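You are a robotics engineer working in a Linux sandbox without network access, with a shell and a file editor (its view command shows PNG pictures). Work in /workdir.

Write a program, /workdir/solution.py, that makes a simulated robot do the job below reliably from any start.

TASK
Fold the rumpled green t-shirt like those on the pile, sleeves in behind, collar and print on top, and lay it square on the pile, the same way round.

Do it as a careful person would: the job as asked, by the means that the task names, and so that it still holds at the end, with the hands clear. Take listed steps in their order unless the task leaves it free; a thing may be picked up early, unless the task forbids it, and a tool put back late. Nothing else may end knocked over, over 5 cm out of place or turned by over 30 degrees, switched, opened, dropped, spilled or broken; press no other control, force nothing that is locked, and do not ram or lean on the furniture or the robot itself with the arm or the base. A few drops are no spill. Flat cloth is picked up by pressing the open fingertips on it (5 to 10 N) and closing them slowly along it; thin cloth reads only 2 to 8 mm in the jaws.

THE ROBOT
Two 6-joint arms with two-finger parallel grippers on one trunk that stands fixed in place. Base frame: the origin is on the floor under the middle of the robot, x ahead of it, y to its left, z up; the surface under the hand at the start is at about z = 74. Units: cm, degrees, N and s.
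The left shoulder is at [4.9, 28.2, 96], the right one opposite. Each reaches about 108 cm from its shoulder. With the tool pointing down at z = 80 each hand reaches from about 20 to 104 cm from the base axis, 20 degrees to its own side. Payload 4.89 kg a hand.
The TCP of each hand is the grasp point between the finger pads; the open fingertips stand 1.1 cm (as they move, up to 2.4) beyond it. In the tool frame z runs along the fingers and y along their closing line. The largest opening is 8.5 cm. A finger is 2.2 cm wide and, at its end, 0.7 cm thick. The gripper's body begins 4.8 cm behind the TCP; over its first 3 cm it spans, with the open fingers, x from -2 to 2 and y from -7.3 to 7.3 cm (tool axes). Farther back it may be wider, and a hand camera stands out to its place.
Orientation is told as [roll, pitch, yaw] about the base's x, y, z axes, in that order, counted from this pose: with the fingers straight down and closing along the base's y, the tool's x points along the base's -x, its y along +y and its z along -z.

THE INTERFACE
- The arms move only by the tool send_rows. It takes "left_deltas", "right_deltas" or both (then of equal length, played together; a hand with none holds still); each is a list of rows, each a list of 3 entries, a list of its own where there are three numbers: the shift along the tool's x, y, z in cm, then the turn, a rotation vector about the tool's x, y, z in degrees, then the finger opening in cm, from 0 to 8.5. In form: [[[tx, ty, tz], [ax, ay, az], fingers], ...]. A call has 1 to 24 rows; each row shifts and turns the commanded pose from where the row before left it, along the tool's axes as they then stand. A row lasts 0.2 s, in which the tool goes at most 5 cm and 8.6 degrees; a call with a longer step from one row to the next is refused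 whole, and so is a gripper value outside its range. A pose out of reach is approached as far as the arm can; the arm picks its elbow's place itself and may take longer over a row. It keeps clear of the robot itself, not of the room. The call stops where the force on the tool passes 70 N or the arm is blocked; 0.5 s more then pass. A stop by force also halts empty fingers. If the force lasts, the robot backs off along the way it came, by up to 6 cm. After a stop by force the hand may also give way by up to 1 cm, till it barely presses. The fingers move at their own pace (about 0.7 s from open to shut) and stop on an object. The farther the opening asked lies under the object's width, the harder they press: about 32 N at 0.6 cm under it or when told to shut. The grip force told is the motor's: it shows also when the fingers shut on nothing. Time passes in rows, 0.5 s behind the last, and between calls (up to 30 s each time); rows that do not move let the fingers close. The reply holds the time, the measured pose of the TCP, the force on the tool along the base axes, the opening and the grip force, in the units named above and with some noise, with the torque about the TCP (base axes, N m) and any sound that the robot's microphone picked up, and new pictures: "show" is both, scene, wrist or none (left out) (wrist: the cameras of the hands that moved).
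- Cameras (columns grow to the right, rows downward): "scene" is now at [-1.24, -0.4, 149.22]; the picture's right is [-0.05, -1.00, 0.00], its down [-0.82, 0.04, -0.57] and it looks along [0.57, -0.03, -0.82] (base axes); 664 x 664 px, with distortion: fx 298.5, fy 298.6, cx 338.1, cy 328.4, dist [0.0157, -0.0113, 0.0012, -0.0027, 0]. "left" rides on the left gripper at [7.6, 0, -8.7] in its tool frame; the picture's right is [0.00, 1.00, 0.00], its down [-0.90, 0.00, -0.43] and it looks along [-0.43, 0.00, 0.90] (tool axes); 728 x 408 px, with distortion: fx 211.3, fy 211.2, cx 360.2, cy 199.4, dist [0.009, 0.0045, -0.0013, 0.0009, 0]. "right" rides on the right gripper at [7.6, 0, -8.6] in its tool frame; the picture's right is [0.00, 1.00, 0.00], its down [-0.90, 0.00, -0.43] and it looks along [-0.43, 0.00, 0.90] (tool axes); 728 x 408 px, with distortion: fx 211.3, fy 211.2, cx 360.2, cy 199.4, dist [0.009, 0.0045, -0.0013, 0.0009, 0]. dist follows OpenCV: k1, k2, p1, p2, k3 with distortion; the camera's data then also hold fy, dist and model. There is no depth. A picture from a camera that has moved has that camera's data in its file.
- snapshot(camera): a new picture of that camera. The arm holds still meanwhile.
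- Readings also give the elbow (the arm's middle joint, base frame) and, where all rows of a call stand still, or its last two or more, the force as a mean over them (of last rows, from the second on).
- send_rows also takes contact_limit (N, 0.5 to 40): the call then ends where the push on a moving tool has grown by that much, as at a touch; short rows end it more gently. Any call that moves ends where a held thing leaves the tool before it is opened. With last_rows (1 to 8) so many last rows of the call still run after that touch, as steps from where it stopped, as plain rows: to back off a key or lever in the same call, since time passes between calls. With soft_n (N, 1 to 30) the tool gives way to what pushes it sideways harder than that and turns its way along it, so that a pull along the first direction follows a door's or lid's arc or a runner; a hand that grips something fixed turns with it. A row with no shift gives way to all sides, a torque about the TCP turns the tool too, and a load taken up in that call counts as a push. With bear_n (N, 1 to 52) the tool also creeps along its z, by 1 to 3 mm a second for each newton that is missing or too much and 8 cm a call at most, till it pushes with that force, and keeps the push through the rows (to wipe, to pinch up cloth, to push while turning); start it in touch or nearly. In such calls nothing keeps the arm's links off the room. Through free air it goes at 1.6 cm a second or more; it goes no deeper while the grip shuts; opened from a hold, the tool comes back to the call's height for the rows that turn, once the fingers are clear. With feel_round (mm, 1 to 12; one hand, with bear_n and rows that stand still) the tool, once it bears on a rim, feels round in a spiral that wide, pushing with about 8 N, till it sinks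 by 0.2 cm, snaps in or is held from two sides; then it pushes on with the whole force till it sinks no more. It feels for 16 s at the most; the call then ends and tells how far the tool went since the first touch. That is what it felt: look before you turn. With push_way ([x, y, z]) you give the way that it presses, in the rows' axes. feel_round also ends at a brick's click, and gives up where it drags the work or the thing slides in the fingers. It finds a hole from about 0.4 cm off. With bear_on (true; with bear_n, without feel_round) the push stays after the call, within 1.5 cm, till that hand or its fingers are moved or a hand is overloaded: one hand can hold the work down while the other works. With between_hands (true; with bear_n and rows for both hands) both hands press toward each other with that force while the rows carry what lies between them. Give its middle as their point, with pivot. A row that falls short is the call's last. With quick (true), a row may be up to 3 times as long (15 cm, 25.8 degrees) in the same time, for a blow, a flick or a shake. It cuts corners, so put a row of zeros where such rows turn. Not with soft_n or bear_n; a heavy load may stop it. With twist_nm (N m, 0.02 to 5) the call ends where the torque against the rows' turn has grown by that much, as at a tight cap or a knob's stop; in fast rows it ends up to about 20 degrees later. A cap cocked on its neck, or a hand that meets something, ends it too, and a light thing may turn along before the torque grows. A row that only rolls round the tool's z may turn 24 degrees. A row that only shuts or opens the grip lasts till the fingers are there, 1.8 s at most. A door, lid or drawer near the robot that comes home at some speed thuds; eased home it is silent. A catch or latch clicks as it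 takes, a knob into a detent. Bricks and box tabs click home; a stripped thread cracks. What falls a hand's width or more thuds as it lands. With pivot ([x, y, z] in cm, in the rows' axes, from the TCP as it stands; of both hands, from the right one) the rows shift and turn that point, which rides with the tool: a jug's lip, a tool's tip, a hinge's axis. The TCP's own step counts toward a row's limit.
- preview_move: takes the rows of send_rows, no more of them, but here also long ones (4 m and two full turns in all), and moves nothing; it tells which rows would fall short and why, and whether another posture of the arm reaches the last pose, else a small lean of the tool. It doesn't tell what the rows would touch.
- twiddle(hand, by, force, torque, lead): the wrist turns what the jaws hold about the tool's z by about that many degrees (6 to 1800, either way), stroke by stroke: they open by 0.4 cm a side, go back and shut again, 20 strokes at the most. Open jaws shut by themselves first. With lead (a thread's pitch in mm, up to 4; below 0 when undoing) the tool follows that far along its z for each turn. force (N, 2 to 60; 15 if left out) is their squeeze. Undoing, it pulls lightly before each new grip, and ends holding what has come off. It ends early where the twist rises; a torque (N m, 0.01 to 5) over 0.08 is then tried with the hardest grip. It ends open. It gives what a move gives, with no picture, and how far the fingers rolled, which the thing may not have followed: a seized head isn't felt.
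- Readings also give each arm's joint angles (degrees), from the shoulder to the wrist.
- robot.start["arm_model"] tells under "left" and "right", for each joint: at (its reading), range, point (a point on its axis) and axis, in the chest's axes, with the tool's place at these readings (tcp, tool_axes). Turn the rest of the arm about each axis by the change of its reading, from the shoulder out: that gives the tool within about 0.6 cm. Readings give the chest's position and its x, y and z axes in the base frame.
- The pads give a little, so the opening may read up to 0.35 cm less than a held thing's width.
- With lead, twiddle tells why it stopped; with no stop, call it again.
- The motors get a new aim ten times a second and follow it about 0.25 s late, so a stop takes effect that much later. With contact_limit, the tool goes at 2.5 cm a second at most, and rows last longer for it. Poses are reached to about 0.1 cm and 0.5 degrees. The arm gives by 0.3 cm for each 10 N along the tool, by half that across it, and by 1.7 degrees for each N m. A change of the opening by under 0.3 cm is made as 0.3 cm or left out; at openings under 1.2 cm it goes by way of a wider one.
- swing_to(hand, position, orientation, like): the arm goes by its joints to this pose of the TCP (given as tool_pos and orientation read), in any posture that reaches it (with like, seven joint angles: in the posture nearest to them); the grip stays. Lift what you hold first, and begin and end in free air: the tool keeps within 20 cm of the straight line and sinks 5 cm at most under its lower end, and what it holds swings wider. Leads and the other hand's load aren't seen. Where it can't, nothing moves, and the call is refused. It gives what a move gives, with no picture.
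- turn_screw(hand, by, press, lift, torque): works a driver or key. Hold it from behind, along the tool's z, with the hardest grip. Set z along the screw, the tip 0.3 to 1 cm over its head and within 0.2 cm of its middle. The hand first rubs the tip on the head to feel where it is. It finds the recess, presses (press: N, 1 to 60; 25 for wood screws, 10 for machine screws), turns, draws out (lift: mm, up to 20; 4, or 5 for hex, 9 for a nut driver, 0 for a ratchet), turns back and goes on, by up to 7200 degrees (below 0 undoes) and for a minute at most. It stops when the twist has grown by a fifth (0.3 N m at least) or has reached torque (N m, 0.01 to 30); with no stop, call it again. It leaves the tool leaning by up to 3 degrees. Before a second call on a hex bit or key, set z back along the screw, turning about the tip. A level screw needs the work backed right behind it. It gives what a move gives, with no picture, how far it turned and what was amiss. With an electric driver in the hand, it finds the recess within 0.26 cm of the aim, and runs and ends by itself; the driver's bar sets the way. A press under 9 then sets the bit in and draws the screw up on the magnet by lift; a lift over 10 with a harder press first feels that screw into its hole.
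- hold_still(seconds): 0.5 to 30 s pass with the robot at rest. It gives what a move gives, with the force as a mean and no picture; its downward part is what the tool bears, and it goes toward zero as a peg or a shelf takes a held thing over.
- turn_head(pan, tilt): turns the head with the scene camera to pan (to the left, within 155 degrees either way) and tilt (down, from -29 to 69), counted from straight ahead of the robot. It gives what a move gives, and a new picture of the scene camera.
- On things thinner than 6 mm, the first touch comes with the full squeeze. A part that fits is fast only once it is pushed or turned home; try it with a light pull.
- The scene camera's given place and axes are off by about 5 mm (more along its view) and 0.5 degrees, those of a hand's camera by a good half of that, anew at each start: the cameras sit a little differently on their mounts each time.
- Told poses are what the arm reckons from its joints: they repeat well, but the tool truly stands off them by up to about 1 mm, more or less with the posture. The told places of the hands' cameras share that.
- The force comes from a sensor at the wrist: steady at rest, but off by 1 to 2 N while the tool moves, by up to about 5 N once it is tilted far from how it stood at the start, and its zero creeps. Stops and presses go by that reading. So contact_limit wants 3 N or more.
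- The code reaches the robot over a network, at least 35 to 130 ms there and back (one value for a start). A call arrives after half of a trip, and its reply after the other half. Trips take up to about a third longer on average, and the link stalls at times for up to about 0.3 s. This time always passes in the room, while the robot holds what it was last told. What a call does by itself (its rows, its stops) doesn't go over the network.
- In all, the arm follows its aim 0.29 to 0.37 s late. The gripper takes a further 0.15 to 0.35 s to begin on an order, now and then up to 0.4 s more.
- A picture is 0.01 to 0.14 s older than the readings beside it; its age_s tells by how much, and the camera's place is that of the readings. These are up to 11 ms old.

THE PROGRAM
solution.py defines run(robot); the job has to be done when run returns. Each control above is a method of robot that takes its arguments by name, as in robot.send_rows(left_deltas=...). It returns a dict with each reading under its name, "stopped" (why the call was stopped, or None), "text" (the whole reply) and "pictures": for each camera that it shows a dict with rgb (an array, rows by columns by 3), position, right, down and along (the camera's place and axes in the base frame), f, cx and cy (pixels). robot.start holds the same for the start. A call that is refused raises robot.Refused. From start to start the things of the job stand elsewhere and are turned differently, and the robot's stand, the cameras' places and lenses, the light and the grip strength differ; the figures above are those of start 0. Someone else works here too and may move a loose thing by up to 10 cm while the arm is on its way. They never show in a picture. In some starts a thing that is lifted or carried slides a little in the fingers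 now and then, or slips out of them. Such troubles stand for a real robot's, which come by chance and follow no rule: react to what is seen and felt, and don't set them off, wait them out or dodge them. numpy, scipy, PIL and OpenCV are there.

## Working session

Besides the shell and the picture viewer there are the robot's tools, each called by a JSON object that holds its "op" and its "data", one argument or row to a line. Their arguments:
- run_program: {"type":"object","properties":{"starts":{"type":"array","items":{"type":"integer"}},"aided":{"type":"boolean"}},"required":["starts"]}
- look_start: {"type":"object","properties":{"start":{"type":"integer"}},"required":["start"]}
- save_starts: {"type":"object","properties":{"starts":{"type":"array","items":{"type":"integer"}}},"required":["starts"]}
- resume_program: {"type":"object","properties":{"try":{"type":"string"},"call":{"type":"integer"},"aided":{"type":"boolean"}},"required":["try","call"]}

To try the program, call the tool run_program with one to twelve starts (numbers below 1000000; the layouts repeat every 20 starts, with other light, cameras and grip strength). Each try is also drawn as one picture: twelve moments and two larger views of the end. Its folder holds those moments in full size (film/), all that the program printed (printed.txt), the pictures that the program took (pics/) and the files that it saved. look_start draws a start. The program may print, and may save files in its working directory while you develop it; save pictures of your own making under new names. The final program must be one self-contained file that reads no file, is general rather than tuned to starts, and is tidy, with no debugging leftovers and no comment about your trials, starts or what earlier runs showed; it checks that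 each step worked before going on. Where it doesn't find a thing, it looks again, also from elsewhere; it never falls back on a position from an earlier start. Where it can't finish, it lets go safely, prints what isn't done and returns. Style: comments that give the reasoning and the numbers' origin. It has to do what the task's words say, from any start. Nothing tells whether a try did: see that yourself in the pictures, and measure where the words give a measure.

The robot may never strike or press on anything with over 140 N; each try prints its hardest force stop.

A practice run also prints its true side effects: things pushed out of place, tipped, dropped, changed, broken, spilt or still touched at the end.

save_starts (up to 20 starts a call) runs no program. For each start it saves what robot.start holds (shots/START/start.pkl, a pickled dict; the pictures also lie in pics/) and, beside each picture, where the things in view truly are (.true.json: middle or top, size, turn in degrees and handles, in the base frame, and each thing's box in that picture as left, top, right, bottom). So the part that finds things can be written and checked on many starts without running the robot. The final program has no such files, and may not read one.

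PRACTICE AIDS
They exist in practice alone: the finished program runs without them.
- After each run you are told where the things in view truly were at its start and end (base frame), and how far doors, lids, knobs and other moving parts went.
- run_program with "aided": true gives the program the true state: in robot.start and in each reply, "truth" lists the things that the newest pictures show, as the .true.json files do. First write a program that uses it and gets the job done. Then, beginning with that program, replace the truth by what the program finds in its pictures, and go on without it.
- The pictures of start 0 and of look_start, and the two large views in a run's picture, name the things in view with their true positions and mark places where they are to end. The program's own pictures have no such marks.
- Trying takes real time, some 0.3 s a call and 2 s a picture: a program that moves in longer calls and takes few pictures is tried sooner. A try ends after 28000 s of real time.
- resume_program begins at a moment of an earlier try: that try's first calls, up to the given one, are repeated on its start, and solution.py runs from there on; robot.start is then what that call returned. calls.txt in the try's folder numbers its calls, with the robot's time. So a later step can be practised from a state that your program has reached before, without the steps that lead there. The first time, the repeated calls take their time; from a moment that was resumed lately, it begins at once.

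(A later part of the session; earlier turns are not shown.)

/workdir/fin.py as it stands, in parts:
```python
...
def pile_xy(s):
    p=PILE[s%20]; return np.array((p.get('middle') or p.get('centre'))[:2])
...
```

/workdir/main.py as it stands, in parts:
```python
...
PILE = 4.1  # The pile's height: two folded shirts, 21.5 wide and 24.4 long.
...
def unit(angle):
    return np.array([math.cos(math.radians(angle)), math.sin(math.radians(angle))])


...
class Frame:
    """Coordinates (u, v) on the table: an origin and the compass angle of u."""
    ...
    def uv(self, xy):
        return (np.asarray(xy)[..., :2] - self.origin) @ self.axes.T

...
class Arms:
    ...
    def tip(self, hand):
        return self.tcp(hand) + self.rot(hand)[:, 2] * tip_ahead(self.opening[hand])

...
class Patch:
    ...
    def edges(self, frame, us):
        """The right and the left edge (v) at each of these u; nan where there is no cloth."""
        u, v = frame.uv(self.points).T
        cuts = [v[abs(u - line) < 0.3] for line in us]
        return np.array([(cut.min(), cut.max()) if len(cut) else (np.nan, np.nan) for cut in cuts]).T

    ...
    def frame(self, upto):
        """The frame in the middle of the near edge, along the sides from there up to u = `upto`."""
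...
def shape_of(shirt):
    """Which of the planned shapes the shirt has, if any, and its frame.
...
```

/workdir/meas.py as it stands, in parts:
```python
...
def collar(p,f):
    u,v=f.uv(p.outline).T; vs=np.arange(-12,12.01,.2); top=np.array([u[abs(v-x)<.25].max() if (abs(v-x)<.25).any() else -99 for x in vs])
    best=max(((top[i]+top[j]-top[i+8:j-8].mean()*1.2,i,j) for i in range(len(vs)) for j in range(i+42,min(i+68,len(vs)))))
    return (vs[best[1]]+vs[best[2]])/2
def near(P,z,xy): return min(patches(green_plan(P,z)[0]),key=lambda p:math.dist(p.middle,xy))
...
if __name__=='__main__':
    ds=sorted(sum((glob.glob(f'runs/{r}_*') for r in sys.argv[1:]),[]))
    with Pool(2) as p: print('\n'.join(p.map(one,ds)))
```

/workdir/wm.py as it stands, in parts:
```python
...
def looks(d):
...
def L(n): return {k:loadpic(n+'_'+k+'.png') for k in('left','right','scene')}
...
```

{"op": "run_program", "data": {
  "starts": [81,84,88,89,91,92,95,98,85,90,94,99]
}}

```text
start 81: the program ran to its end; ended at 113 s after 41 calls; force stops 0; side effects: none; picture: runs/018_start81/film.png
truly, at the start (base frame, cm): green t-shirt middle [54.4, 8.7, 74.9], its own corners (two of the hem, then the upper outer ends) [[45.6, 0.3, 74.2], [31.9, 17.5, 74.3], [66.8, 33.5, 74.2], [52.4, -12.2, 74.1]], the middle of its top edge [74.1, 5.4, 74.2], 68% lying open; folded green t-shirt middle [48.4, -37.8, 77.1], turned -89.0 degrees; folded green t-shirt middle [49.2, -37.3, 75.0], turned -91.0 degrees; box of collar cards middle [91.4, -20.5, 76.5], turned -87.0 degrees
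truly, at the end (base frame, cm): green t-shirt middle [47.9, -37.6, 79.5], its own corners (two of the hem, then the upper outer ends) [[57.4, -35.4, 80.1], [56.4, -43.3, 80.4], [54.2, -38.2, 79.7], [55.0, -36.9, 78.7]], the middle of its top edge [60.5, -37.3, 78.0], 28% lying open; folded green t-shirt middle [48.4, -37.8, 77.1], turned -89.0 degrees; folded green t-shirt middle [49.2, -37.3, 75.0], turned -91.0 degrees
The shirt lies folded on the pile.

start 84: the program ran to its end; ended at 139 s after 41 calls; force stops 0; side effects: none; picture: runs/018_start84/film.png
truly, at the start (base frame, cm): green t-shirt middle [51.3, 4.6, 74.9], its own corners (two of the hem, then the upper outer ends) [[40.4, -0.8, 74.2], [32.6, 19.7, 74.3], [70.6, 24.4, 74.2], [43.1, -14.8, 74.1]], the middle of its top edge [69.0, -4.6, 74.2], 68% lying open; folded green t-shirt middle [48.4, -37.8, 77.1], turned -89.0 degrees; folded green t-shirt middle [49.2, -37.3, 75.0], turned -91.0 degrees; box of size stickers middle [91.4, 41.5, 75.7], turned -97.0 degrees; box of collar cards middle [91.4, -20.5, 76.5], turned -87.0 degrees; box of swing tags middle [91.4, 54.5, 76.2], turned -86.0 degrees
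truly, at the end (base frame, cm): green t-shirt middle [48.7, -37.3, 79.4], its own corners (two of the hem, then the upper outer ends) [[60.7, -33.1, 78.3], [59.8, -44.8, 79.2], [54.2, -37.2, 80.6], [52.5, -38.4, 79.0]], the middle of its top edge [60.8, -37.4, 78.1], 28% lying open; folded green t-shirt middle [48.4, -37.8, 77.1], turned -89.0 degrees; folded green t-shirt middle [49.2, -37.3, 75.0], turned -91.0 degrees
The shirt lies folded on the pile.

start 88: the program ran to its end; ended at 117 s after 41 calls; force stops 0; side effects: none; picture: runs/018_start88/film.png
truly, at the start (base frame, cm): green t-shirt middle [57.8, -10.3, 74.9], its own corners (two of the hem, then the upper outer ends) [[48.9, -18.6, 74.2], [35.5, -1.1, 74.3], [70.6, 14.3, 74.2], [55.6, -31.1, 74.1]], the middle of its top edge [77.5, -13.9, 74.2], 68% lying open; folded green t-shirt middle [53.4, -47.8, 77.1], turned -89.0 degrees; folded green t-shirt middle [54.2, -47.3, 75.0], turned -91.0 degrees
truly, at the end (base frame, cm): green t-shirt middle [52.4, -47.5, 79.3], its own corners (two of the hem, then the upper outer ends) [[63.8, -40.4, 79.1], [62.9, -53.2, 79.1], [59.5, -49.8, 78.6], [58.7, -45.6, 78.7]], the middle of its top edge [65.1, -46.1, 78.2], 31% lying open; folded green t-shirt middle [53.4, -47.8, 77.1], turned -89.0 degrees; folded green t-shirt middle [54.2, -47.3, 75.0], turned -91.0 degrees
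The shirt lies folded on the pile.

start 89: the program ran to its end; ended at 124 s after 41 calls; force stops 0; side effects: none; picture: runs/018_start89/film.png
truly, at the start (base frame, cm): green t-shirt middle [54.0, 7.1, 74.9], its own corners (two of the hem, then the upper outer ends) [[42.9, 2.1, 74.2], [35.9, 23.0, 74.3], [74.1, 26.2, 74.2], [45.0, -11.9, 74.1]], the middle of its top edge [71.3, -2.8, 74.2], 68% lying open; folded green t-shirt middle [48.4, -37.8, 77.1], turned -89.0 degrees; folded green t-shirt middle [49.2, -37.3, 75.0], turned -91.0 degrees; box of collar cards middle [91.4, -20.5, 76.5], turned -87.0 degrees; box of shirt bags middle [91.4, -43.5, 76.0], turned -92.0 degrees; box of size stickers middle [91.4, 41.5, 75.7], turned -97.0 degrees; box of swing tags middle [91.4, 54.5, 76.2], turned -86.0 degrees
truly, at the end (base frame, cm): green t-shirt middle [47.9, -36.8, 79.4], its own corners (two of the hem, then the upper outer ends) [[58.7, -33.5, 79.0], [58.7, -41.3, 79.1], [53.3, -35.5, 80.4], [55.0, -38.4, 78.9]], the middle of its top edge [60.3, -37.0, 78.3], 28% lying open; folded green t-shirt middle [48.4, -37.8, 77.1], turned -89.0 degrees; folded green t-shirt middle [49.2, -37.3, 75.0], turned -91.0 degrees
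The shirt lies folded on the pile.

start 91: the program ran to its end; ended at 129 s after 41 calls; force stops 0; side effects: none; picture: runs/018_start91/film.png
truly, at the start (base frame, cm): green t-shirt middle [66.0, -5.3, 74.9], its own corners (two of the hem, then the upper outer ends) [[59.2, -15.4, 74.2], [42.2, -1.5, 74.3], [72.9, 21.5, 74.2], [68.5, -26.1, 74.1]], the middle of its top edge [86.0, -4.4, 74.2], 69% lying open; folded green t-shirt middle [58.4, -47.8, 77.1], turned -89.0 degrees; folded green t-shirt middle [59.2, -47.3, 75.0], turned -91.0 degrees
truly, at the end (base frame, cm): green t-shirt middle [57.8, -47.5, 79.6], its own corners (two of the hem, then the upper outer ends) [[69.6, -44.5, 79.3], [69.3, -50.9, 79.3], [63.6, -44.7, 80.6], [63.8, -44.6, 78.8]], the middle of its top edge [70.0, -48.3, 79.3], 28% lying open; folded green t-shirt middle [58.4, -47.8, 77.1], turned -89.0 degrees; folded green t-shirt middle [59.2, -47.3, 75.0], turned -91.0 degrees
The shirt lies folded on the pile.

start 92: the program ran to its end; ended at 130 s after 41 calls; force stops 0; side effects: none; picture: runs/018_start92/film.png
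truly, at the start (base frame, cm): green t-shirt middle [55.3, -5.5, 74.9], its own corners (two of the hem, then the upper outer ends) [[46.0, -13.3, 74.2], [33.5, 4.8, 74.3], [69.3, 18.4, 74.2], [52.0, -26.2, 74.1]], the middle of its top edge [74.7, -10.1, 74.2], 69% lying open; box of collar cards middle [91.4, -25.5, 76.5], turned -87.0 degrees; folded green t-shirt middle [48.4, -42.8, 77.1], turned -89.0 degrees; folded green t-shirt middle [49.2, -42.3, 75.0], turned -91.0 degrees; box of shirt bags middle [91.4, -48.5, 76.0], turned -92.0 degrees
truly, at the end (base frame, cm): green t-shirt middle [47.9, -42.6, 79.4], its own corners (two of the hem, then the upper outer ends) [[59.3, -39.3, 79.1], [56.9, -46.7, 80.4], [54.5, -42.8, 80.2], [54.0, -42.3, 78.6]], the middle of its top edge [60.0, -42.7, 78.2], 27% lying open; folded green t-shirt middle [48.4, -42.8, 77.1], turned -89.0 degrees; folded green t-shirt middle [49.2, -42.3, 75.0], turned -91.0 degrees
The shirt lies folded on the pile.

start 95: the program ran to its end; ended at 120 s after 41 calls; force stops 0; side effects: none; picture: runs/018_start95/film.png
truly, at the start (base frame, cm): green t-shirt middle [53.0, 3.4, 74.9], its own corners (two of the hem, then the upper outer ends) [[41.3, 0.2, 74.2], [37.5, 21.8, 74.3], [75.8, 19.2, 74.2], [41.3, -14.0, 74.1]], the middle of its top edge [68.7, -9.0, 74.2], 68% lying open; folded green t-shirt middle [48.4, -37.8, 77.1], turned -89.0 degrees; folded green t-shirt middle [49.2, -37.3, 75.0], turned -91.0 degrees
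truly, at the end (base frame, cm): green t-shirt middle [47.8, -37.6, 79.4], its own corners (two of the hem, then the upper outer ends) [[59.1, -33.9, 78.7], [56.0, -44.1, 80.2], [52.8, -40.0, 80.1], [52.2, -37.6, 79.2]], the middle of its top edge [60.7, -37.7, 78.1], 29% lying open; folded green t-shirt middle [48.4, -37.8, 77.1], turned -89.0 degrees; folded green t-shirt middle [49.2, -37.3, 75.0], turned -91.0 degrees
The shirt lies folded on the pile.

start 98: the program ran to its end; ended at 117 s after 41 calls; force stops 0; side effects: none; picture: runs/018_start98/film.png
truly, at the start (base frame, cm): green t-shirt middle [52.5, -0.2, 74.9], its own corners (two of the hem, then the upper outer ends) [[41.0, -4.0, 74.2], [36.2, 17.4, 74.3], [74.5, 16.6, 74.3], [41.6, -18.2, 74.1]], the middle of its top edge [68.8, -11.9, 74.2], 68% lying open; folded green t-shirt middle [48.4, -42.8, 77.1], turned -89.0 degrees; folded green t-shirt middle [49.2, -42.3, 75.0], turned -91.0 degrees; box of size stickers middle [91.4, 36.5, 75.7], turned -97.0 degrees
truly, at the end (base frame, cm): green t-shirt middle [48.5, -42.7, 79.5], its own corners (two of the hem, then the upper outer ends) [[59.7, -39.4, 78.2], [59.0, -48.5, 78.9], [51.9, -42.7, 80.7], [53.6, -40.9, 79.0]], the middle of its top edge [60.7, -42.8, 77.9], 27% lying open; folded green t-shirt middle [48.4, -42.8, 77.1], turned -89.0 degrees; folded green t-shirt middle [49.2, -42.3, 75.0], turned -91.0 degrees
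The shirt lies folded on the pile.

start 85: the program ran to its end; ended at 129 s after 41 calls; force stops 0; side effects: none; picture: runs/018_start85/film.png
truly, at the start (base frame, cm): green t-shirt middle [43.0, -4.2, 74.9], its own corners (two of the hem, then the upper outer ends) [[32.8, -10.7, 74.2], [22.8, 8.8, 74.3], [60.1, 17.7, 74.2], [37.1, -24.3, 74.1]], the middle of its top edge [61.7, -11.3, 74.2], 68% lying open; folded green t-shirt middle [43.4, -47.8, 77.1], turned -89.0 degrees; folded green t-shirt middle [44.2, -47.3, 75.0], turned -91.0 degrees; box of size stickers middle [86.4, 31.5, 75.7], turned -97.0 degrees; box of collar cards middle [86.4, -30.5, 76.5], turned -87.0 degrees
truly, at the end (base frame, cm): green t-shirt middle [42.9, -47.4, 79.4], its own corners (two of the hem, then the upper outer ends) [[53.6, -44.6, 79.0], [52.5, -52.7, 79.8], [47.3, -45.9, 80.3], [49.2, -45.0, 79.2]], the middle of its top edge [55.3, -47.5, 78.1], 28% lying open; folded green t-shirt middle [43.4, -47.8, 77.1], turned -89.0 degrees; folded green t-shirt middle [44.2, -47.3, 75.0], turned -91.0 degrees
The shirt lies folded on the pile.

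start 90: the program ran to its end; ended at 129 s after 41 calls; force stops 0; side effects: none; picture: runs/018_start90/film.png
truly, at the start (base frame, cm): green t-shirt middle [45.1, -6.5, 74.9], its own corners (two of the hem, then the upper outer ends) [[36.2, -14.7, 74.2], [22.9, 2.8, 74.3], [58.1, 18.0, 74.2], [42.7, -27.3, 74.1]], the middle of its top edge [64.7, -10.2, 74.2], 68% lying open; folded green t-shirt middle [43.4, -47.8, 77.1], turned -89.0 degrees; folded green t-shirt middle [44.2, -47.3, 75.0], turned -91.0 degrees; box of collar cards middle [86.4, -30.5, 76.5], turned -87.0 degrees; box of shirt bags middle [86.4, -53.5, 76.0], turned -92.0 degrees; box of size stickers middle [86.4, 31.5, 75.7], turned -97.0 degrees
truly, at the end (base frame, cm): green t-shirt middle [43.5, -47.3, 79.4], its own corners (two of the hem, then the upper outer ends) [[54.5, -44.3, 78.9], [54.8, -51.7, 79.0], [48.7, -44.4, 79.9], [48.1, -47.0, 78.6]], the middle of its top edge [55.7, -48.0, 78.4], 28% lying open; folded green t-shirt middle [43.4, -47.8, 77.1], turned -89.0 degrees; folded green t-shirt middle [44.2, -47.3, 75.0], turned -91.0 degrees
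The shirt lies folded on the pile.

start 94: the program ran to its end; ended at 127 s after 41 calls; force stops 0; side effects: none; picture: runs/018_start94/film.png
truly, at the start (base frame, cm): green t-shirt middle [53.0, -0.4, 74.9], its own corners (two of the hem, then the upper outer ends) [[46.5, -10.7, 74.2], [29.1, 2.6, 74.3], [59.0, 26.7, 74.2], [56.2, -21.1, 74.1]], the middle of its top edge [72.9, 1.1, 74.2], 69% lying open; folded green t-shirt middle [43.4, -42.8, 77.1], turned -89.0 degrees; folded green t-shirt middle [44.2, -42.3, 75.0], turned -91.0 degrees; box of collar cards middle [86.4, -25.5, 76.5], turned -87.0 degrees; box of size stickers middle [86.4, 36.5, 75.7], turned -97.0 degrees; box of shirt bags middle [86.4, -48.5, 76.0], turned -92.0 degrees; box of swing tags middle [86.4, 49.5, 76.2], turned -86.0 degrees
truly, at the end (base frame, cm): green t-shirt middle [43.4, -42.2, 79.4], its own corners (two of the hem, then the upper outer ends) [[55.1, -37.6, 79.4], [54.5, -48.8, 79.0], [51.2, -43.7, 79.5], [48.3, -41.3, 78.6]], the middle of its top edge [55.6, -41.5, 78.9], 29% lying open; folded green t-shirt middle [43.4, -42.8, 77.1], turned -89.0 degrees; folded green t-shirt middle [44.2, -42.3, 75.0], turned -91.0 degrees
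The shirt lies folded on the pile.

start 99: the program ran to its end; ended at 122 s after 41 calls; force stops 0; side effects: none; picture: runs/018_start99/film.png
truly, at the start (base frame, cm): green t-shirt middle [57.3, 1.4, 74.9], its own corners (two of the hem, then the upper outer ends) [[45.6, -1.6, 74.2], [42.2, 20.1, 74.3], [80.4, 16.7, 74.2], [45.3, -15.8, 74.1]], the middle of its top edge [72.8, -11.3, 74.2], 68% lying open; folded green t-shirt middle [53.4, -42.8, 77.1], turned -89.0 degrees; folded green t-shirt middle [54.2, -42.3, 75.0], turned -91.0 degrees; box of size stickers middle [96.4, 36.5, 75.7], turned -97.0 degrees; box of swing tags middle [96.4, 49.5, 76.2], turned -86.0 degrees
truly, at the end (base frame, cm): green t-shirt middle [53.1, -43.1, 79.3], its own corners (two of the hem, then the upper outer ends) [[63.5, -40.4, 79.4], [63.4, -47.4, 79.3], [59.1, -41.8, 80.6], [59.5, -43.2, 78.6]], the middle of its top edge [65.6, -43.3, 77.9], 27% lying open; folded green t-shirt middle [53.4, -42.8, 77.1], turned -89.0 degrees; folded green t-shirt middle [54.2, -42.3, 75.0], turned -91.0 degrees
The shirt lies folded on the pile.
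```

```bash
cd /workdir && python - <<'E'
s=open('meas.py').read()
s=s.replace("""        w=re.findall(r'pinch.*? l \\[.*?\\] w([0-9.]+)/([0-9.]+)',open(d+'/log.txt').read())[-3]
""","""        import os
        w=re.findall(r'pinch.*? l \\[.*?\\] w([0-9.]+)/([0-9.]+)',open(d+'/log.txt').read())[-3] if os.path.exists(d+'/log.txt') else ('-','-')
""")
open('meas.py','w').write(s)
E
python meas.py 018; python fin2.py 018 81,84,88,89,91,92 4 && cp v/a.png v/a1.png && python fin2.py 018 95,98,85,90,94,99 4
```

```text
 81 tip 24.2 -23.8 w-   /- h  9.3  9.5  9.3 |strip W 19.8 19.4 L 9.4 R 9.8 |pk u -12.7 12.7 v -10.3 10.7 W 20.2/21.0 out L0.5 R0.3 col  0.5 fill 0.92
 84 tip 25.0 -23.0 w-   /- h  8.6  8.5  9.2 |strip W 20.4 20.0 L 9.3 R 9.5 |pk u -11.3 13.9 v -11.1 10.5 W 20.4/21.6 out L0.2 R0.7 col  0.4 fill 0.91
 85 tip 24.2 -24.1 w-   /- h  8.1  8.5  9.0 |strip W 20.0 19.0 L10.1 R 9.1 |pk u -12.1 12.7 v -11.0 11.1 W 20.2/22.1 out L0.6 R1.2 col  0.1 fill 0.91
 88 tip 24.0 -23.8 w-   /- h  9.7 10.4 10.6 |strip W 20.2 20.6 L 9.4 R11.0 |pk u -13.1 12.3 v -11.5 12.1 W 22.6/23.6 out L0.5 R0.5 col  1.7 fill 0.90
 89 tip 23.8 -23.6 w-   /- h  9.2  9.6  9.0 |strip W 19.6 19.3 L 9.0 R 9.9 |pk u -12.4 12.7 v -9.7 11.7 W 20.8/21.4 out L0.5 R0.2 col -0.2 fill 0.92
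 90 tip 23.2 -22.0 w-   /- h  9.3  9.5  8.9 |strip W 19.3 18.7 L 8.6 R 9.9 |pk u -11.6 13.9 v -10.6 10.7 W 19.8/21.3 out L0.6 R0.8 col -0.1 fill 0.89
 91 tip 22.3 -23.3 w-   /- h  8.9  8.5  8.2 |strip W 19.7 18.9 L 9.2 R 8.9 |pk u -13.1 12.3 v -10.7 10.4 W 19.8/21.1 out L0.3 R0.8 col -0.2 fill 0.91
 92 tip 23.7 -23.3 w-   /- h  9.5  9.5  9.5 |strip W 19.4 18.8 L 8.8 R10.1 |pk u -12.6 12.7 v -10.5 10.6 W 20.4/21.1 out L0.3 R0.3 col -0.0 fill 0.93
 94 tip 23.7 -21.1 w-   /- h  9.1  9.6  9.7 |strip W 19.0 18.6 L 8.8 R10.4 |pk u -11.6 13.1 v -11.4 11.3 W 20.4/22.7 out L0.7 R1.6 col  1.5 fill 0.88
 95 tip 25.6 -24.3 w-   /- h  9.5  9.3  9.4 |strip W 21.2 20.8 L10.2 R 9.8 |pk u -12.9 12.9 v -11.3 10.7 W 21.4/22.0 out L0.3 R0.3 col  0.1 fill 0.91
 98 tip 25.8 -23.4 w-   /- h  8.3  8.7  8.6 |strip W 18.6 19.2 L 9.1 R 9.7 |pk u -11.5 13.3 v -11.1 10.2 W 20.0/21.3 out L0.2 R0.9 col  0.6 fill 0.92
 99 tip 22.6 -23.2 w-   /- h  9.0  9.4  9.0 |strip W 19.6 18.8 L 9.4 R 9.8 |pk u -11.7 12.9 v -11.8 9.6 W 19.8/21.3 out L0.3 R1.2 col  0.3 fill 0.92
```

View /workdir/v/a1.png

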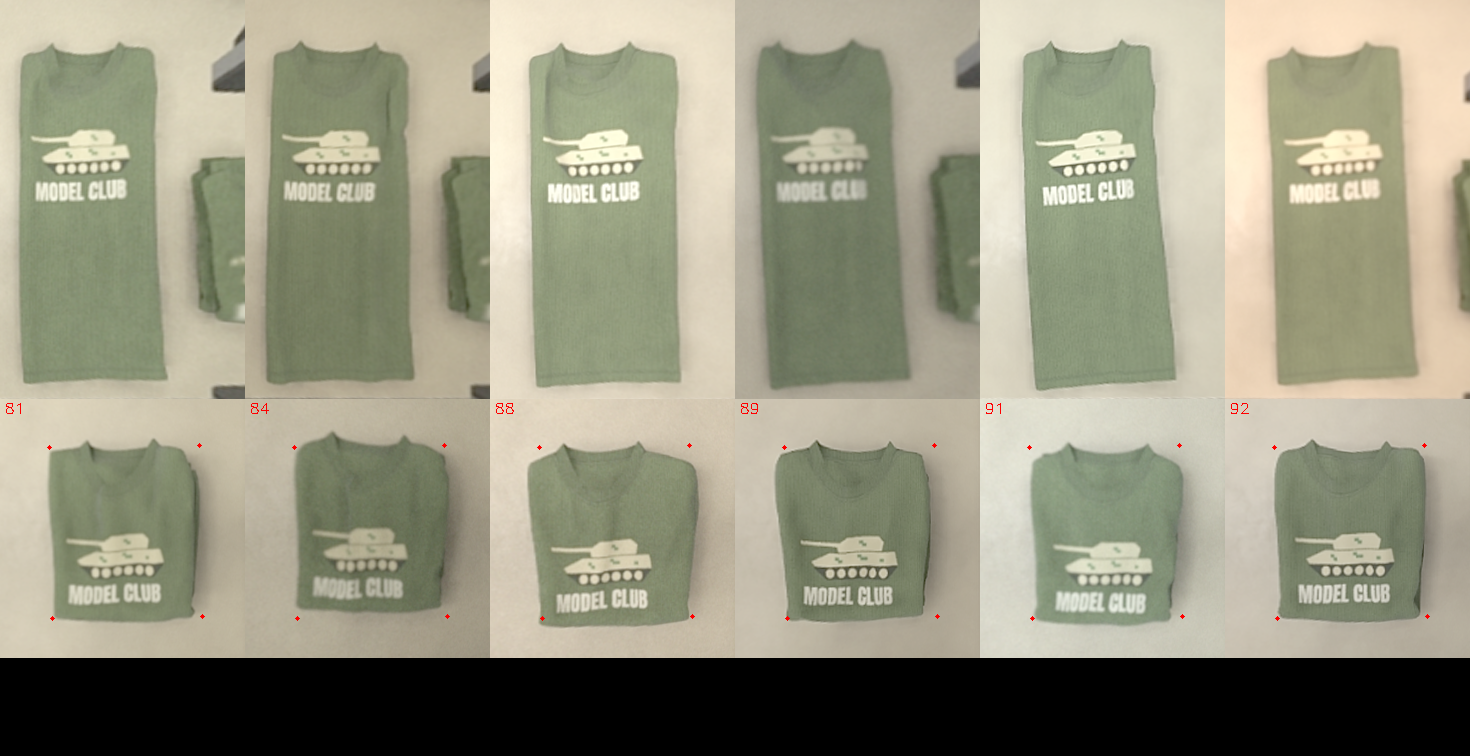

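View /workdir/v/a.png

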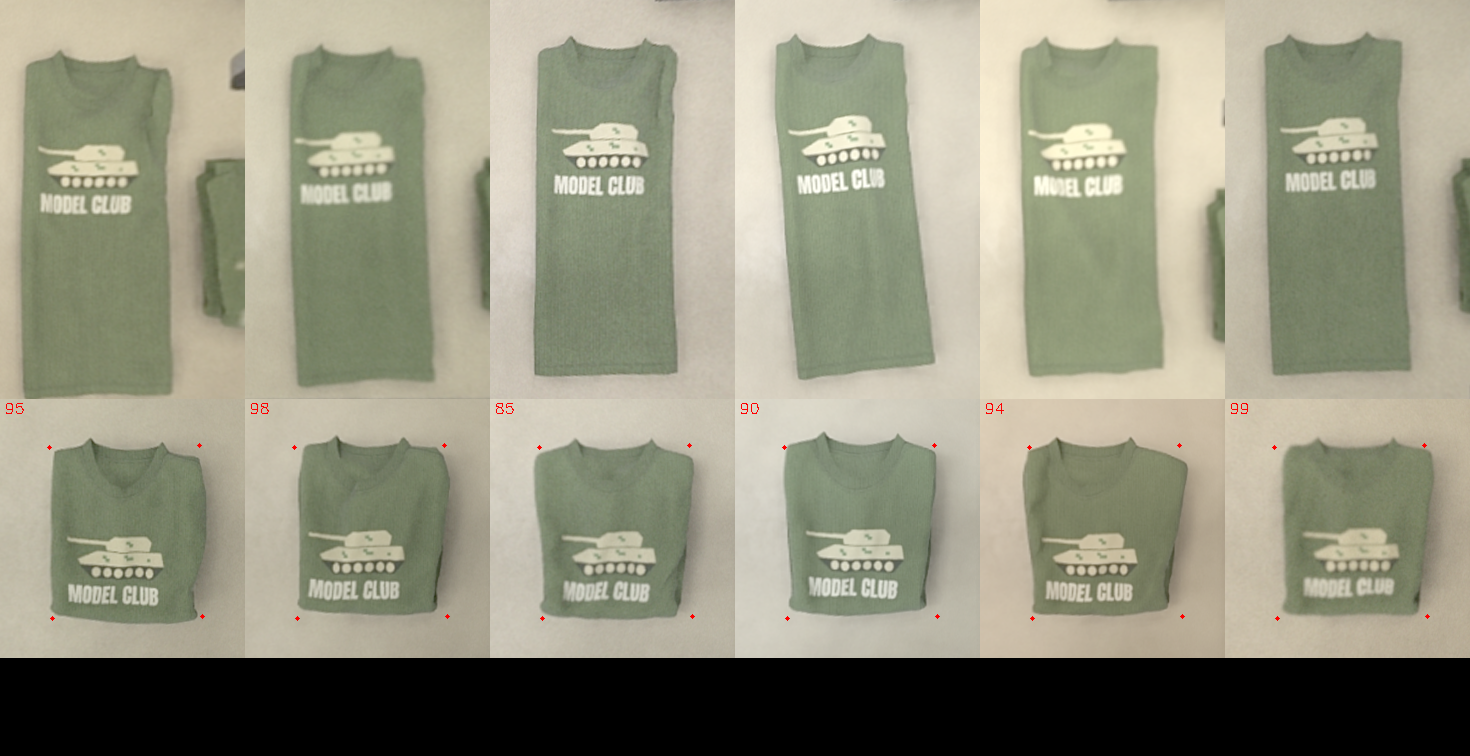

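View /workdir/runs/018_start94/film.png

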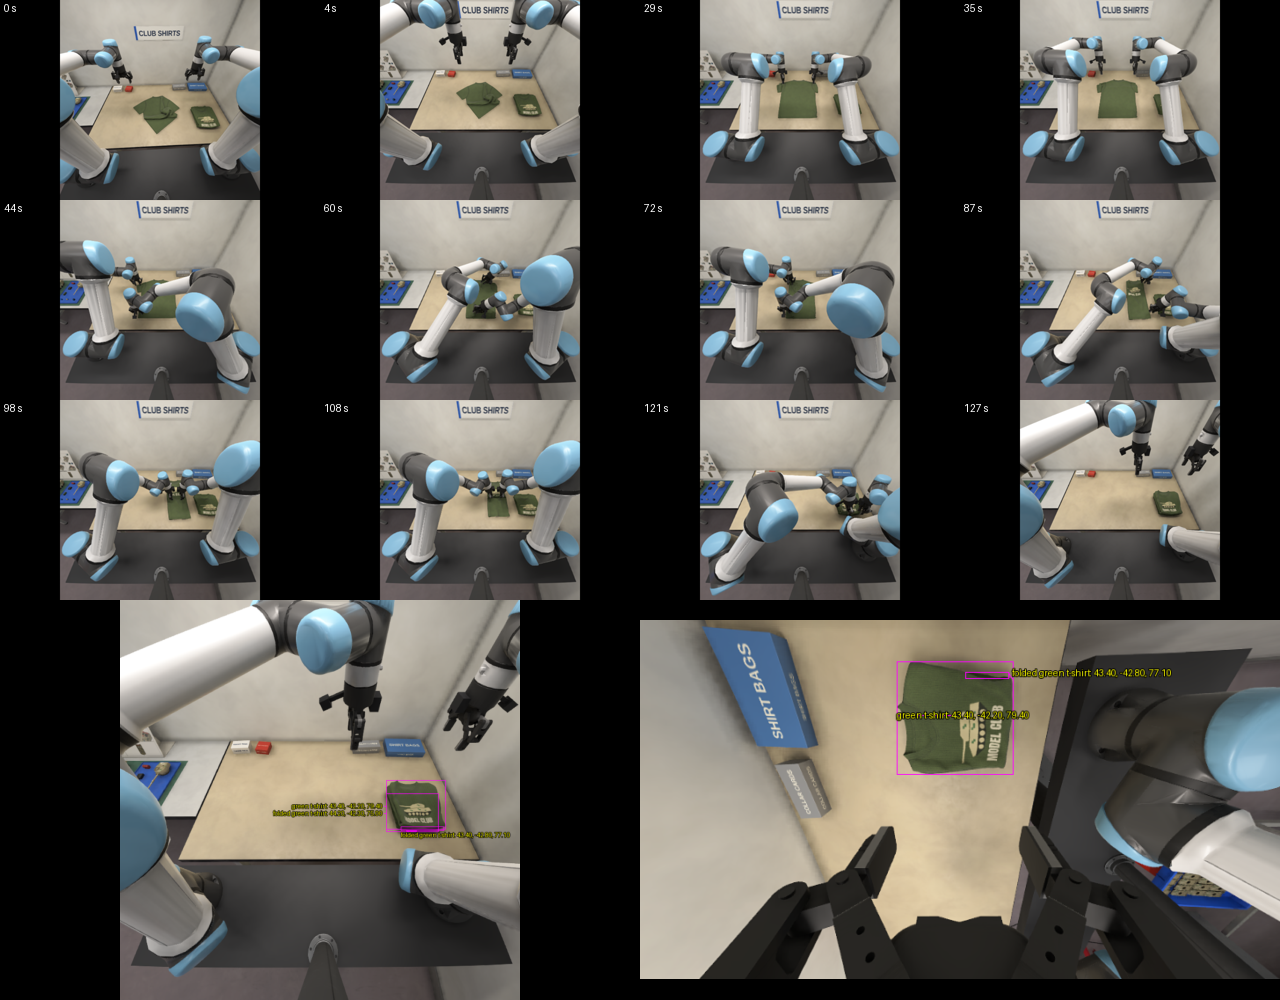

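```bash
cd /workdir && ls runs/018_start94/film runs/018_start94/pics | head -70 | tr '\n' ' '; cat wm.py fin.py; grep -h "^\[c.*T top" runs/01[0-7]*/log.txt | tail -3
```

```text
runs/018_start94/film: 00_0s.png 01_4s.png 02_29s.png 03_35s.png 04_44s.png 05_60s.png 06_72s.png 07_87s.png 08_98s.png 09_108s.png 10_121s.png 11_127s.png  runs/018_start94/pics: 000_left.json 000_left.png 000_right.json 000_right.png 000_scene.json 000_scene.png 001_scene.json 001_scene.png 002_left.json 002_left.png 002_right.json 002_right.png 002_scene.json 002_scene.png 003_left.json 003_left.png 003_right.json 003_right.png 015_left.json 015_left.png 015_right.json 015_right.png 015_scene.json 015_scene.png 016_left.json 016_left.png 016_right.json 016_right.png 027_left.json 027_left.png 027_right.json 027_right.png 027_scene.json 027_scene.png 028_left.json 028_left.png 028_right.json 028_right.png 039_left.json 039_left.png 039_right.json 039_right.png 039_scene.json 039_scene.png 040_left.json 040_left.png 040_right.json 040_right.png 046_scene.json 046_scene.png 053_left.json 053_left.png 053_right.json 053_right.png 053_scene.json import sys,glob,re,cv2,numpy as np
from tools import *
# usage: wm.py run starts looks cam z xr yr scale : ortho views of the n-th "look" (pictures with all three cameras and open fingers high up)
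def looks(d):
    out=[]
    for f in sorted(glob.glob(d+'/pics/*_left.png')):
        n=f[:-9]
        if n.endswith('000'): continue
        try: a=json.load(open(n+'_left.json')); b=json.load(open(n+'_right.json')); json.load(open(n+'_scene.json'))
        except Exception: continue
        if a['position'][2]>120 and b['position'][2]>120: out.append(n)
    return out
def rd(run,s): return glob.glob(f'/workdir/runs/{run}_start{s}')[0]
def L(n): return {k:loadpic(n+'_'+k+'.png') for k in('left','right','scene')}
if __name__=='__main__':
    run=sys.argv[1]; starts=eval(sys.argv[2]+','); idx=eval(sys.argv[3]+','); cams=sys.argv[4].split(','); z=float(sys.argv[5]); xr=eval(sys.argv[6]); yr=eval(sys.argv[7]); sc=float(sys.argv[8]); cols=int(sys.argv[9])
    ims=[]
    for i in idx:
      for cam in cams:
        for s in starts:
            ls=looks(rd(run,s))
            try:
                im=gam(ortho(loadpic(ls[i]+f'_{cam}.png'),z=z,xr=xr,yr=yr,s=sc),.6); cv2.putText(im,f'{s}:{ls[i][-3:]}{cam[0]}',(25,30),0,.6,(0,0,255),2)
            except IndexError: im=np.zeros((int((xr[1]-xr[0])*sc),int((yr[1]-yr[0])*sc),3),'u1')
            ims.append(im)
    cv2.imwrite('/workdir/v/a.png',tile(ims,cols))
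import sys
from wm import *
import re
# usage: fin.py run starts [look idx] -> the end state from both wrists, in plan around the true pile, with the pile's true outline
PILE={}
for i in range(20):
    t=json.load(open(glob.glob(f'/workdir/shots/{i}/pics/*scene.true.json')[0])); t=t if isinstance(t,list) else t.get('things',t)
    PILE[i]=max([x for x in t if x['name'].startswith('folded')],key=lambda x:(x.get('middle') or x.get('centre'))[2])
def pile_xy(s):
    p=PILE[s%20]; return np.array((p.get('middle') or p.get('centre'))[:2])
if __name__=='__main__':
    run=sys.argv[1]; starts=eval(sys.argv[2]+','); idx=eval(sys.argv[3]+',') if len(sys.argv)>3 else (-1,)
    cams=sys.argv[4].split(',') if len(sys.argv)>4 else ['right','left']
    sc=7; ims=[]
    for i in idx:
      for cam in cams:
        for s in starts:
            c=pile_xy(s); ls=looks(rd(run,s)); xr=(c[0]-19,c[0]+19); yr=(c[1]-18,c[1]+18)
            im=gam(ortho(loadpic(ls[i]+f'_{cam}.png'),z=79.2,xr=xr,yr=yr,s=sc,grid=False),.55)[:37*sc,:35*sc]
            P=np.array([[12.2,10.75],[12.2,-10.75],[-12.2,-10.75],[-12.2,10.75]])@np.array([[1,.0175],[-.0175,1]])
            for q in P: cv2.circle(im,(int((18-q[1])*sc),int((19-q[0])*sc)),2,(0,0,255),-1)
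            cv2.putText(im,f'{s}:{ls[i][-3:]}{cam[0]}',(4,14),0,.5,(0,0,255),1); ims.append(im)
    cv2.imwrite('/workdir/v/a.png',tile(ims,min(6,len(starts))))
[c30 92s/780] T top 77.4 own [[31.3, -12.0, 74.2], [32.8, 6.1, 75.9], [69.6, -1.6, 76.3], [63.9, -21.1, 75.3]] neck [78.8, 2.6, 74.2] size None
[c39 116s/950] T top 77.7 own [[30.6, -13.2, 74.2], [31.0, -19.6, 74.1], [69.1, -13.3, 74.4], [66.6, -22.7, 74.1]] neck [77.6, -16.7, 74.2] size None
[c50 149s/1296] T top 83.8 own [[59.8, -34.0, 79.3], [58.8, -43.1, 79.2], [54.3, -36.0, 80.1], [53.7, -38.0, 78.6]] neck [60.8, -37.8, 78.0] size None
```

```bash
cd /workdir && python meas.py 011 016 018 > m.txt; cat m.txt | head -24 | cut -c1-175; python - <<'E'
import re,numpy as np
R=[]
for l in open('/workdir/m.txt'):
    m=re.search(r'tip (\S+) (\S+) w.*? h +(\S+) +(\S+) +(\S+) \|strip W (\S+) (\S+) L *(\S+) R *(\S+) \|pk u (\S+) (\S+) v (\S+) (\S+) W (\S+)/(\S+) out L(\S+) R(\S+) col +(\S+) fill (\S+)',l)
    if m: R.append([float(x) for x in m.groups()])
R=np.array(R); n='tipL tipR h4 h24 h41 W3 W24 L R u0 u1 v0 v1 Wm Wx oL oR col fill'.split()
print(len(R)); 
for i,k in enumerate(n): print(k,R[:,i].mean().round(2),R[:,i].std().round(2),' corr col',np.corrcoef(R[:,i],R[:,17])[0,1].round(2),'fill',np.corrcoef(R[:,i],R[:,18])[0,1].round(2),'oR',np.corrcoef(R[:,i],R[:,16])[0,1].round(2))
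E
```

```text
 21 tip 23.1 -23.9 w0.41/43 h  8.4  8.5  7.7 |strip W 19.6 19.0 L10.2 R 8.3 |pk u -12.4 13.1 v -10.9 10.5 W 20.4/21.4 out L0.8 R0.2 col -1.8 fill 0.91
 24 tip 24.8 -23.6 w0.36/20 h  9.1  9.7  9.7 |strip W 20.2 20.0 L 9.6 R10.6 |pk u -12.5 12.1 v -11.8 10.2 W 21.0/21.9 out L0.3 R0.6 col -0.3 fill 0.93
 29 tip 23.9 -22.7 w0.4 /11 h  9.9  9.9  9.2 |strip W 19.5 18.7 L 9.2 R 9.5 |pk u -12.0 12.9 v -12.3 9.9 W 20.2/22.2 out L0.9 R1.1 col  0.8 fill 0.89
 32 tip 22.0 -22.5 w0.38/24 h  8.7  8.5  9.1 |strip W 19.4 18.2 L 8.6 R 8.8 |pk u -11.6 13.3 v -11.3 10.0 W 19.8/21.4 out L0.2 R1.3 col  0.9 fill 0.89
 35 tip 21.5 -27.1 w0.35/38 h  9.9  9.9  9.1 |strip W 20.0 19.6 L 8.9 R10.1 |pk u -11.6 13.5 v -12.4 8.9 W 20.4/21.3 out L0.2 R0.6 col  0.0 fill 0.93
 36 tip 23.2 -24.4 w0.23/19 h  9.9 10.9 10.8 |strip W 19.9 20.1 L 7.9 R12.4 |pk u -11.5 13.0 v -12.1 10.9 W 20.6/23.0 out L0.5 R1.9 col  3.6 fill 0.89
 38 tip 24.1 -22.8 w0.35/28 h  9.5 10.1  9.9 |strip W 20.1 19.5 L 9.0 R10.5 |pk u -11.6 13.3 v -12.4 9.6 W 20.0/21.9 out L0.2 R1.6 col  0.5 fill 0.89
39 short
 40 tip 26.5 -26.3 w0.4 /3. h  9.1  9.7  9.0 |strip W 19.0 18.6 L10.0 R 9.3 |pk u -11.9 13.5 v -12.6 9.3 W 19.6/21.9 out L0.3 R1.8 col  0.1 fill 0.88
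42 short
45 short
 51 tip 23.5 -22.6 w0.28/7. h 10.1 11.2 10.9 |strip W 20.0 20.8 L 9.0 R12.8 |pk u -12.5 12.9 v -13.3 9.9 W 22.4/23.3 out L0.3 R0.7 col  0.8 fill 0.90
 60 tip 22.8 -27.0 w0.45/28 h  8.3  8.7  7.8 |strip W 19.6 18.8 L10.8 R 8.0 |pk u -12.5 12.7 v -11.6 10.3 W 20.0/21.8 out L1.0 R0.8 col -2.3 fill 0.88
 62 tip 23.7 -24.1 w0.19/36 h  9.1  9.7  9.9 |strip W 19.6 20.2 L10.0 R10.0 |pk u -12.3 12.7 v -11.7 10.6 W 20.6/22.3 out L0.4 R1.3 col -0.0 fill 0.89
 63 tip 23.4 -25.8 w0.6 /10 h  8.5  9.0  9.4 |strip W 19.2 19.0 L 9.2 R 9.7 |pk u -12.3 12.9 v -10.9 12.1 W 21.0/23.0 out L0.9 R1.1 col  1.1 fill 0.88
 65 tip 23.8 -23.8 w0.29/44 h  7.9  8.4  8.8 |strip W 19.6 18.8 L 9.8 R 9.0 |pk u -12.4 12.3 v -9.8 11.9 W 21.0/21.7 out L0.5 R0.2 col  0.5 fill 0.92
 66 tip 24.8 -23.6 w0.4 /22 h  9.0  9.3  9.1 |strip W 19.8 19.8 L 9.6 R10.6 |pk u -11.4 13.3 v -10.6 11.1 W 20.8/21.7 out L0.5 R0.4 col  0.7 fill 0.93
 67 tip 24.9 -22.9 w0.29/9. h  9.5  9.7 10.1 |strip W 20.0 19.4 L 8.8 R10.4 |pk u -11.8 13.3 v -10.7 11.6 W 20.6/22.3 out L0.3 R1.3 col  1.8 fill 0.89
 70 tip 23.7 -23.0 w0.27/16 h  8.9  8.7  8.7 |strip W 19.6 19.6 L 9.9 R 9.5 |pk u -13.3 11.9 v -10.5 11.5 W 20.6/22.0 out L0.8 R0.5 col  0.2 fill 0.90
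 73 tip 23.3 -23.5 w0.29/9. h  8.7 10.2 10.8 |strip W 19.2 20.8 L 9.9 R11.5 |pk u -12.3 12.3 v -11.9 11.2 W 22.0/23.1 out L0.3 R0.9 col  1.5 fill 0.91
 74 tip 25.8 -22.9 w0.25/16 h  9.3  9.8  9.7 |strip W 20.6 19.8 L10.9 R 8.9 |pk u -12.1 12.7 v -11.9 11.1 W 21.6/23.0 out L0.7 R0.7 col  0.1 fill 0.88
 76 tip 23.9 -22.2 w0.45/21 h  9.5  9.7  8.5 |strip W 19.8 19.4 L 9.4 R 9.8 |pk u -11.1 13.5 v -10.6 10.3 W 19.6/20.9 out L0.5 R0.4 col -0.2 fill 0.92
 77 tip 21.2 -24.4 w0.41/41 h  8.7  8.6  8.5 |strip W 19.8 18.6 L 9.3 R 8.7 |pk u -11.5 13.9 v -11.2 10.2 W 19.8/21.4 out L0.5 R0.8 col -1.0 fill 0.91
 79 tip 24.7 -23.1 w0.32/32 h  8.8  9.1  8.9 |strip W 19.6 19.6 L10.8 R 8.4 |pk u -12.5 13.1 v -11.7 10.2 W 20.6/21.9 out L0.3 R0.9 col  0.1 fill 0.90
33
tipL 23.84 1.18  corr col 0.15 fill -0.09 oR 0.02
tipR -23.67 1.29  corr col 0.28 fill -0.0 oR -0.01
h4 9.07 0.54  corr col 0.39 fill -0.06 oR 0.1
h24 9.4 0.7  corr col 0.53 fill -0.15 oR 0.25
h41 9.27 0.78  corr col 0.77 fill -0.18 oR 0.32
W3 19.72 0.49  corr col -0.03 fill 0.13 oR -0.29
W24 19.41 0.7  corr col 0.32 fill 0.14 oR -0.2
L 9.46 0.67  corr col -0.56 fill -0.08 oR -0.28
R 9.84 1.04  corr col 0.7 fill 0.07 oR 0.19
u0 -12.11 0.56  corr col 0.18 fill -0.02 oR 0.41
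u1 12.96 0.5  corr col -0.06 fill -0.11 oR 0.25
v0 -11.31 0.8  corr col -0.17 fill 0.36 oR -0.53
v1 10.63 0.77  corr col 0.32 fill -0.11 oR -0.24
Wm 20.56 0.74  corr col 0.34 fill -0.0 oR -0.29
Wx 21.94 0.71  corr col 0.55 fill -0.53 oR 0.33
oL 0.47 0.23  corr col -0.23 fill -0.41 oR -0.1
oR 0.85 0.47  corr col 0.46 fill -0.64 oR 1.0
col 0.36 1.02  corr col 1.0 fill -0.19 oR 0.46
fill 0.9 0.02  corr col -0.19 fill 1.0 oR -0.64
```

```bash
cd /workdir && cat > m2.py <<'E'
from meas import *
def two(d):
    s=int(d.split('start')[1]); c=pile_xy(s); ls=looks(d)
    if len(ls)<5: return None
    fl=near(L(ls[-4]),.4,(55,8)); f=fl.frame(25); cf=collar(fl,f); r,l=fl.edges(f,[4,24,41]); pts=f.uv(fl.points); tip=pts[np.argmax(pts@unit(82))]
    h=near(L(ls[-3]),.4,(55,8)); _,g=shape_of(h); hr,hl=h.edges(g,[4,24,41]); hc=collar(h,g)
    hr0,hl0=h.edges(f,[4,24,41]); hc0=collar(h,f)
    st=near(L(ls[-2]),.8,(55,-14)); k=st.frame(42); sc=collar(st,k); sr,sl=st.edges(k,[3,24,42])
    P=L(ls[-1]); t=near({'right':P['right']},PILE+1.6,c); G=Frame(c,1.); uv=G.uv(t.outline); pc=collar(t,G)
    return [s,cf,l[1]-r[1],l[2],r[2],tip[0],tip[1],hc0,hl0[2],hr0[1]-r[1],hc,hl[2],sl[2]-sc,sc-sr[2],pc-(uv[:,1].min()+uv[:,1].max())/2]
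if __name__=='__main__':
    ds=sorted(sum((glob.glob(f'runs/{r}_*') for r in sys.argv[1:]),[]))
    with Pool(2) as p: R=np.array([r for r in p.map(two,ds) if r])
    n='s cf W24 l41 r41 tipu tipv hc0 hl0 dragR hc hl L R col'.split(); print(''.join(f'{k:>6}' for k in n))
    for r in R: print(''.join(f'{x:6.1f}' for x in r))
    print(''.join(f'{x:6.2f}' for x in R.mean(0))); print(''.join(f'{x:6.2f}' for x in R.std(0))); print(''.join(f'{x:6.2f}' for x in np.corrcoef(R.T)[-1]))
E
python m2.py 011 016 018
```

```text
     s    cf   W24   l41   r41  tipu  tipv   hc0   hl0 dragR    hc    hl     L     R   col
  21.0   0.8  34.8  20.2 -22.0  38.7  23.1   1.4   9.2   0.8   1.0   8.7  10.2   8.3  -1.8
  24.0  -0.3  35.2  22.2 -21.6  39.8  24.8   0.5  10.4   0.8   0.8  10.5   9.6  10.6  -0.3
  29.0   0.1  36.0  21.7 -21.9  38.3  23.9   0.4   9.7   0.8   0.7   9.9   9.2   9.5   0.8
  32.0  -0.9  34.8  19.3 -19.8  36.3  21.9  -0.4   8.9   0.8  -0.8   8.3   8.6   8.8   0.9
  35.0  -0.8  35.6  19.6 -20.6  36.9  21.5  -0.1   9.2   0.6   0.6   9.7   8.9  10.1   0.0
  36.0  -0.5  35.2  20.4 -20.0  39.0  23.2  -0.0  11.0   0.8  -0.0  10.8   7.9  12.4   3.6
  38.0  -0.3  35.8  21.0 -20.2  39.5  24.0   0.4  10.4   0.8   0.6  10.5   9.0  10.5   0.5
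  40.0   0.3  35.8  20.1 -20.7  37.6  26.5   0.2   9.3   0.6   0.7   9.7  10.0   9.3   0.1
  51.0   0.6  35.6  21.3 -21.9  39.6  23.5   1.0  11.9   0.6   0.9  11.8   9.0  12.8   0.8
  60.0  -0.0  35.6  19.9 -20.9  35.1  22.8   0.4   8.5   0.6   1.2   9.0  10.8   8.0  -2.3
  62.0  -0.1  35.2  21.1 -21.1  39.0  23.7   0.6  10.7   0.8   0.6  10.5  10.0  10.0  -0.0
  63.0  -0.2  34.6  20.8 -20.2  39.8  23.4  -0.5   9.2   0.6  -0.2   9.2   9.2   9.7   1.1
  65.0   0.4  34.2  20.3 -19.1  34.4  23.8   0.6   9.5   0.4   0.2   9.0   9.8   9.0   0.5
  66.0   1.0  34.6  18.6 -20.3  37.6  24.8   0.9  10.0   0.4   0.8   9.9   9.6  10.6   0.7
  67.0  -0.1  34.6  19.9 -19.7  38.7  24.9  -0.2  10.1   0.4  -0.2   9.9   8.8  10.4   1.8
  70.0  -0.1  35.0  19.2 -19.6  35.2  23.7   0.4   9.4   0.8   0.7   9.4   9.9   9.5   0.2
  73.0  -0.7  35.0  20.3 -19.7  39.0  23.3  -0.0  10.9   0.8  -0.0  10.8   9.9  11.5   1.5
  74.0  -0.6  35.8  20.9 -19.9  38.2  25.8  -0.3   9.7   0.6   0.7  10.4  10.9   8.9   0.1
  76.0   0.6  35.6  20.9 -21.1  37.1  23.9   0.9   9.3   0.4   0.9   9.4   9.4   9.8  -0.2
  77.0  -0.2  35.2  18.9 -21.3  34.9  21.2   0.4   8.9   0.8  -0.1   8.4   9.3   8.7  -1.0
  79.0   0.1  34.8  20.3 -21.9  38.8  24.7   0.5   9.5   0.6   0.7   9.6  10.8   8.4   0.1
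  81.0   0.1  35.2  21.0 -20.8  38.2  24.2   0.2   9.6   0.4   0.6   9.9   9.4   9.8   0.5
  84.0  -0.0  34.0  19.3 -20.7  36.9  25.0   0.1   9.3   0.4  -0.4   8.8   9.3   9.5   0.4
  85.0  -0.3  34.8  19.3 -19.9  33.6  24.2   0.1   9.3   0.8   0.1   9.1  10.1   9.1   0.1
  88.0   0.9  35.2  21.1 -20.9  38.7  24.0   1.1  11.7   0.6   0.7  11.3   9.4  11.0   1.7
  89.0  -0.3  35.2  20.6 -20.8  38.6  23.8   0.2   9.4   0.6   0.4   9.4   9.0   9.9  -0.2
  90.0  -0.5  35.8  20.8 -19.8  38.5  23.1   0.2   9.2   0.8   0.4   9.3   8.6   9.9  -0.1
  91.0  -0.1  34.8  21.2 -21.4  40.0  22.2   0.4   8.6   1.0  -0.3   7.9   9.2   8.9  -0.2
  92.0  -0.0  35.6  18.7 -21.3  37.3  23.7  -0.0   9.7   0.6   0.2   9.7   8.8  10.1  -0.0
  94.0  -0.1  35.0  18.7 -18.9  38.4  23.7  -0.0   9.9   0.6   0.2   9.9   8.8  10.4   1.5
  95.0   0.4  34.4  19.7 -20.5  36.0  25.6   0.9  10.5   0.4   0.9  10.3  10.2   9.8   0.1
  98.0   0.4  34.4  19.0 -20.4  35.8  25.8   0.4   9.2   0.8   0.2   8.8   9.1   9.7   0.6
  99.0  -0.4  35.4  19.0 -21.6  36.8  22.2  -0.1   9.0   0.8  -0.0   9.0   9.4   9.8   0.3
 67.39 -0.02 35.13 20.16-20.62 37.64 23.82  0.32  9.73  0.65  0.39  9.66  9.46  9.84  0.36
 23.30  0.47  0.51  0.95  0.82  1.67  1.20  0.44  0.80  0.16  0.46  0.86  0.67  1.05  1.02
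  0.01 -0.13 -0.16  0.01  0.43  0.30  0.14 -0.32  0.55 -0.08 -0.41  0.47 -0.56  0.69  1.00
```

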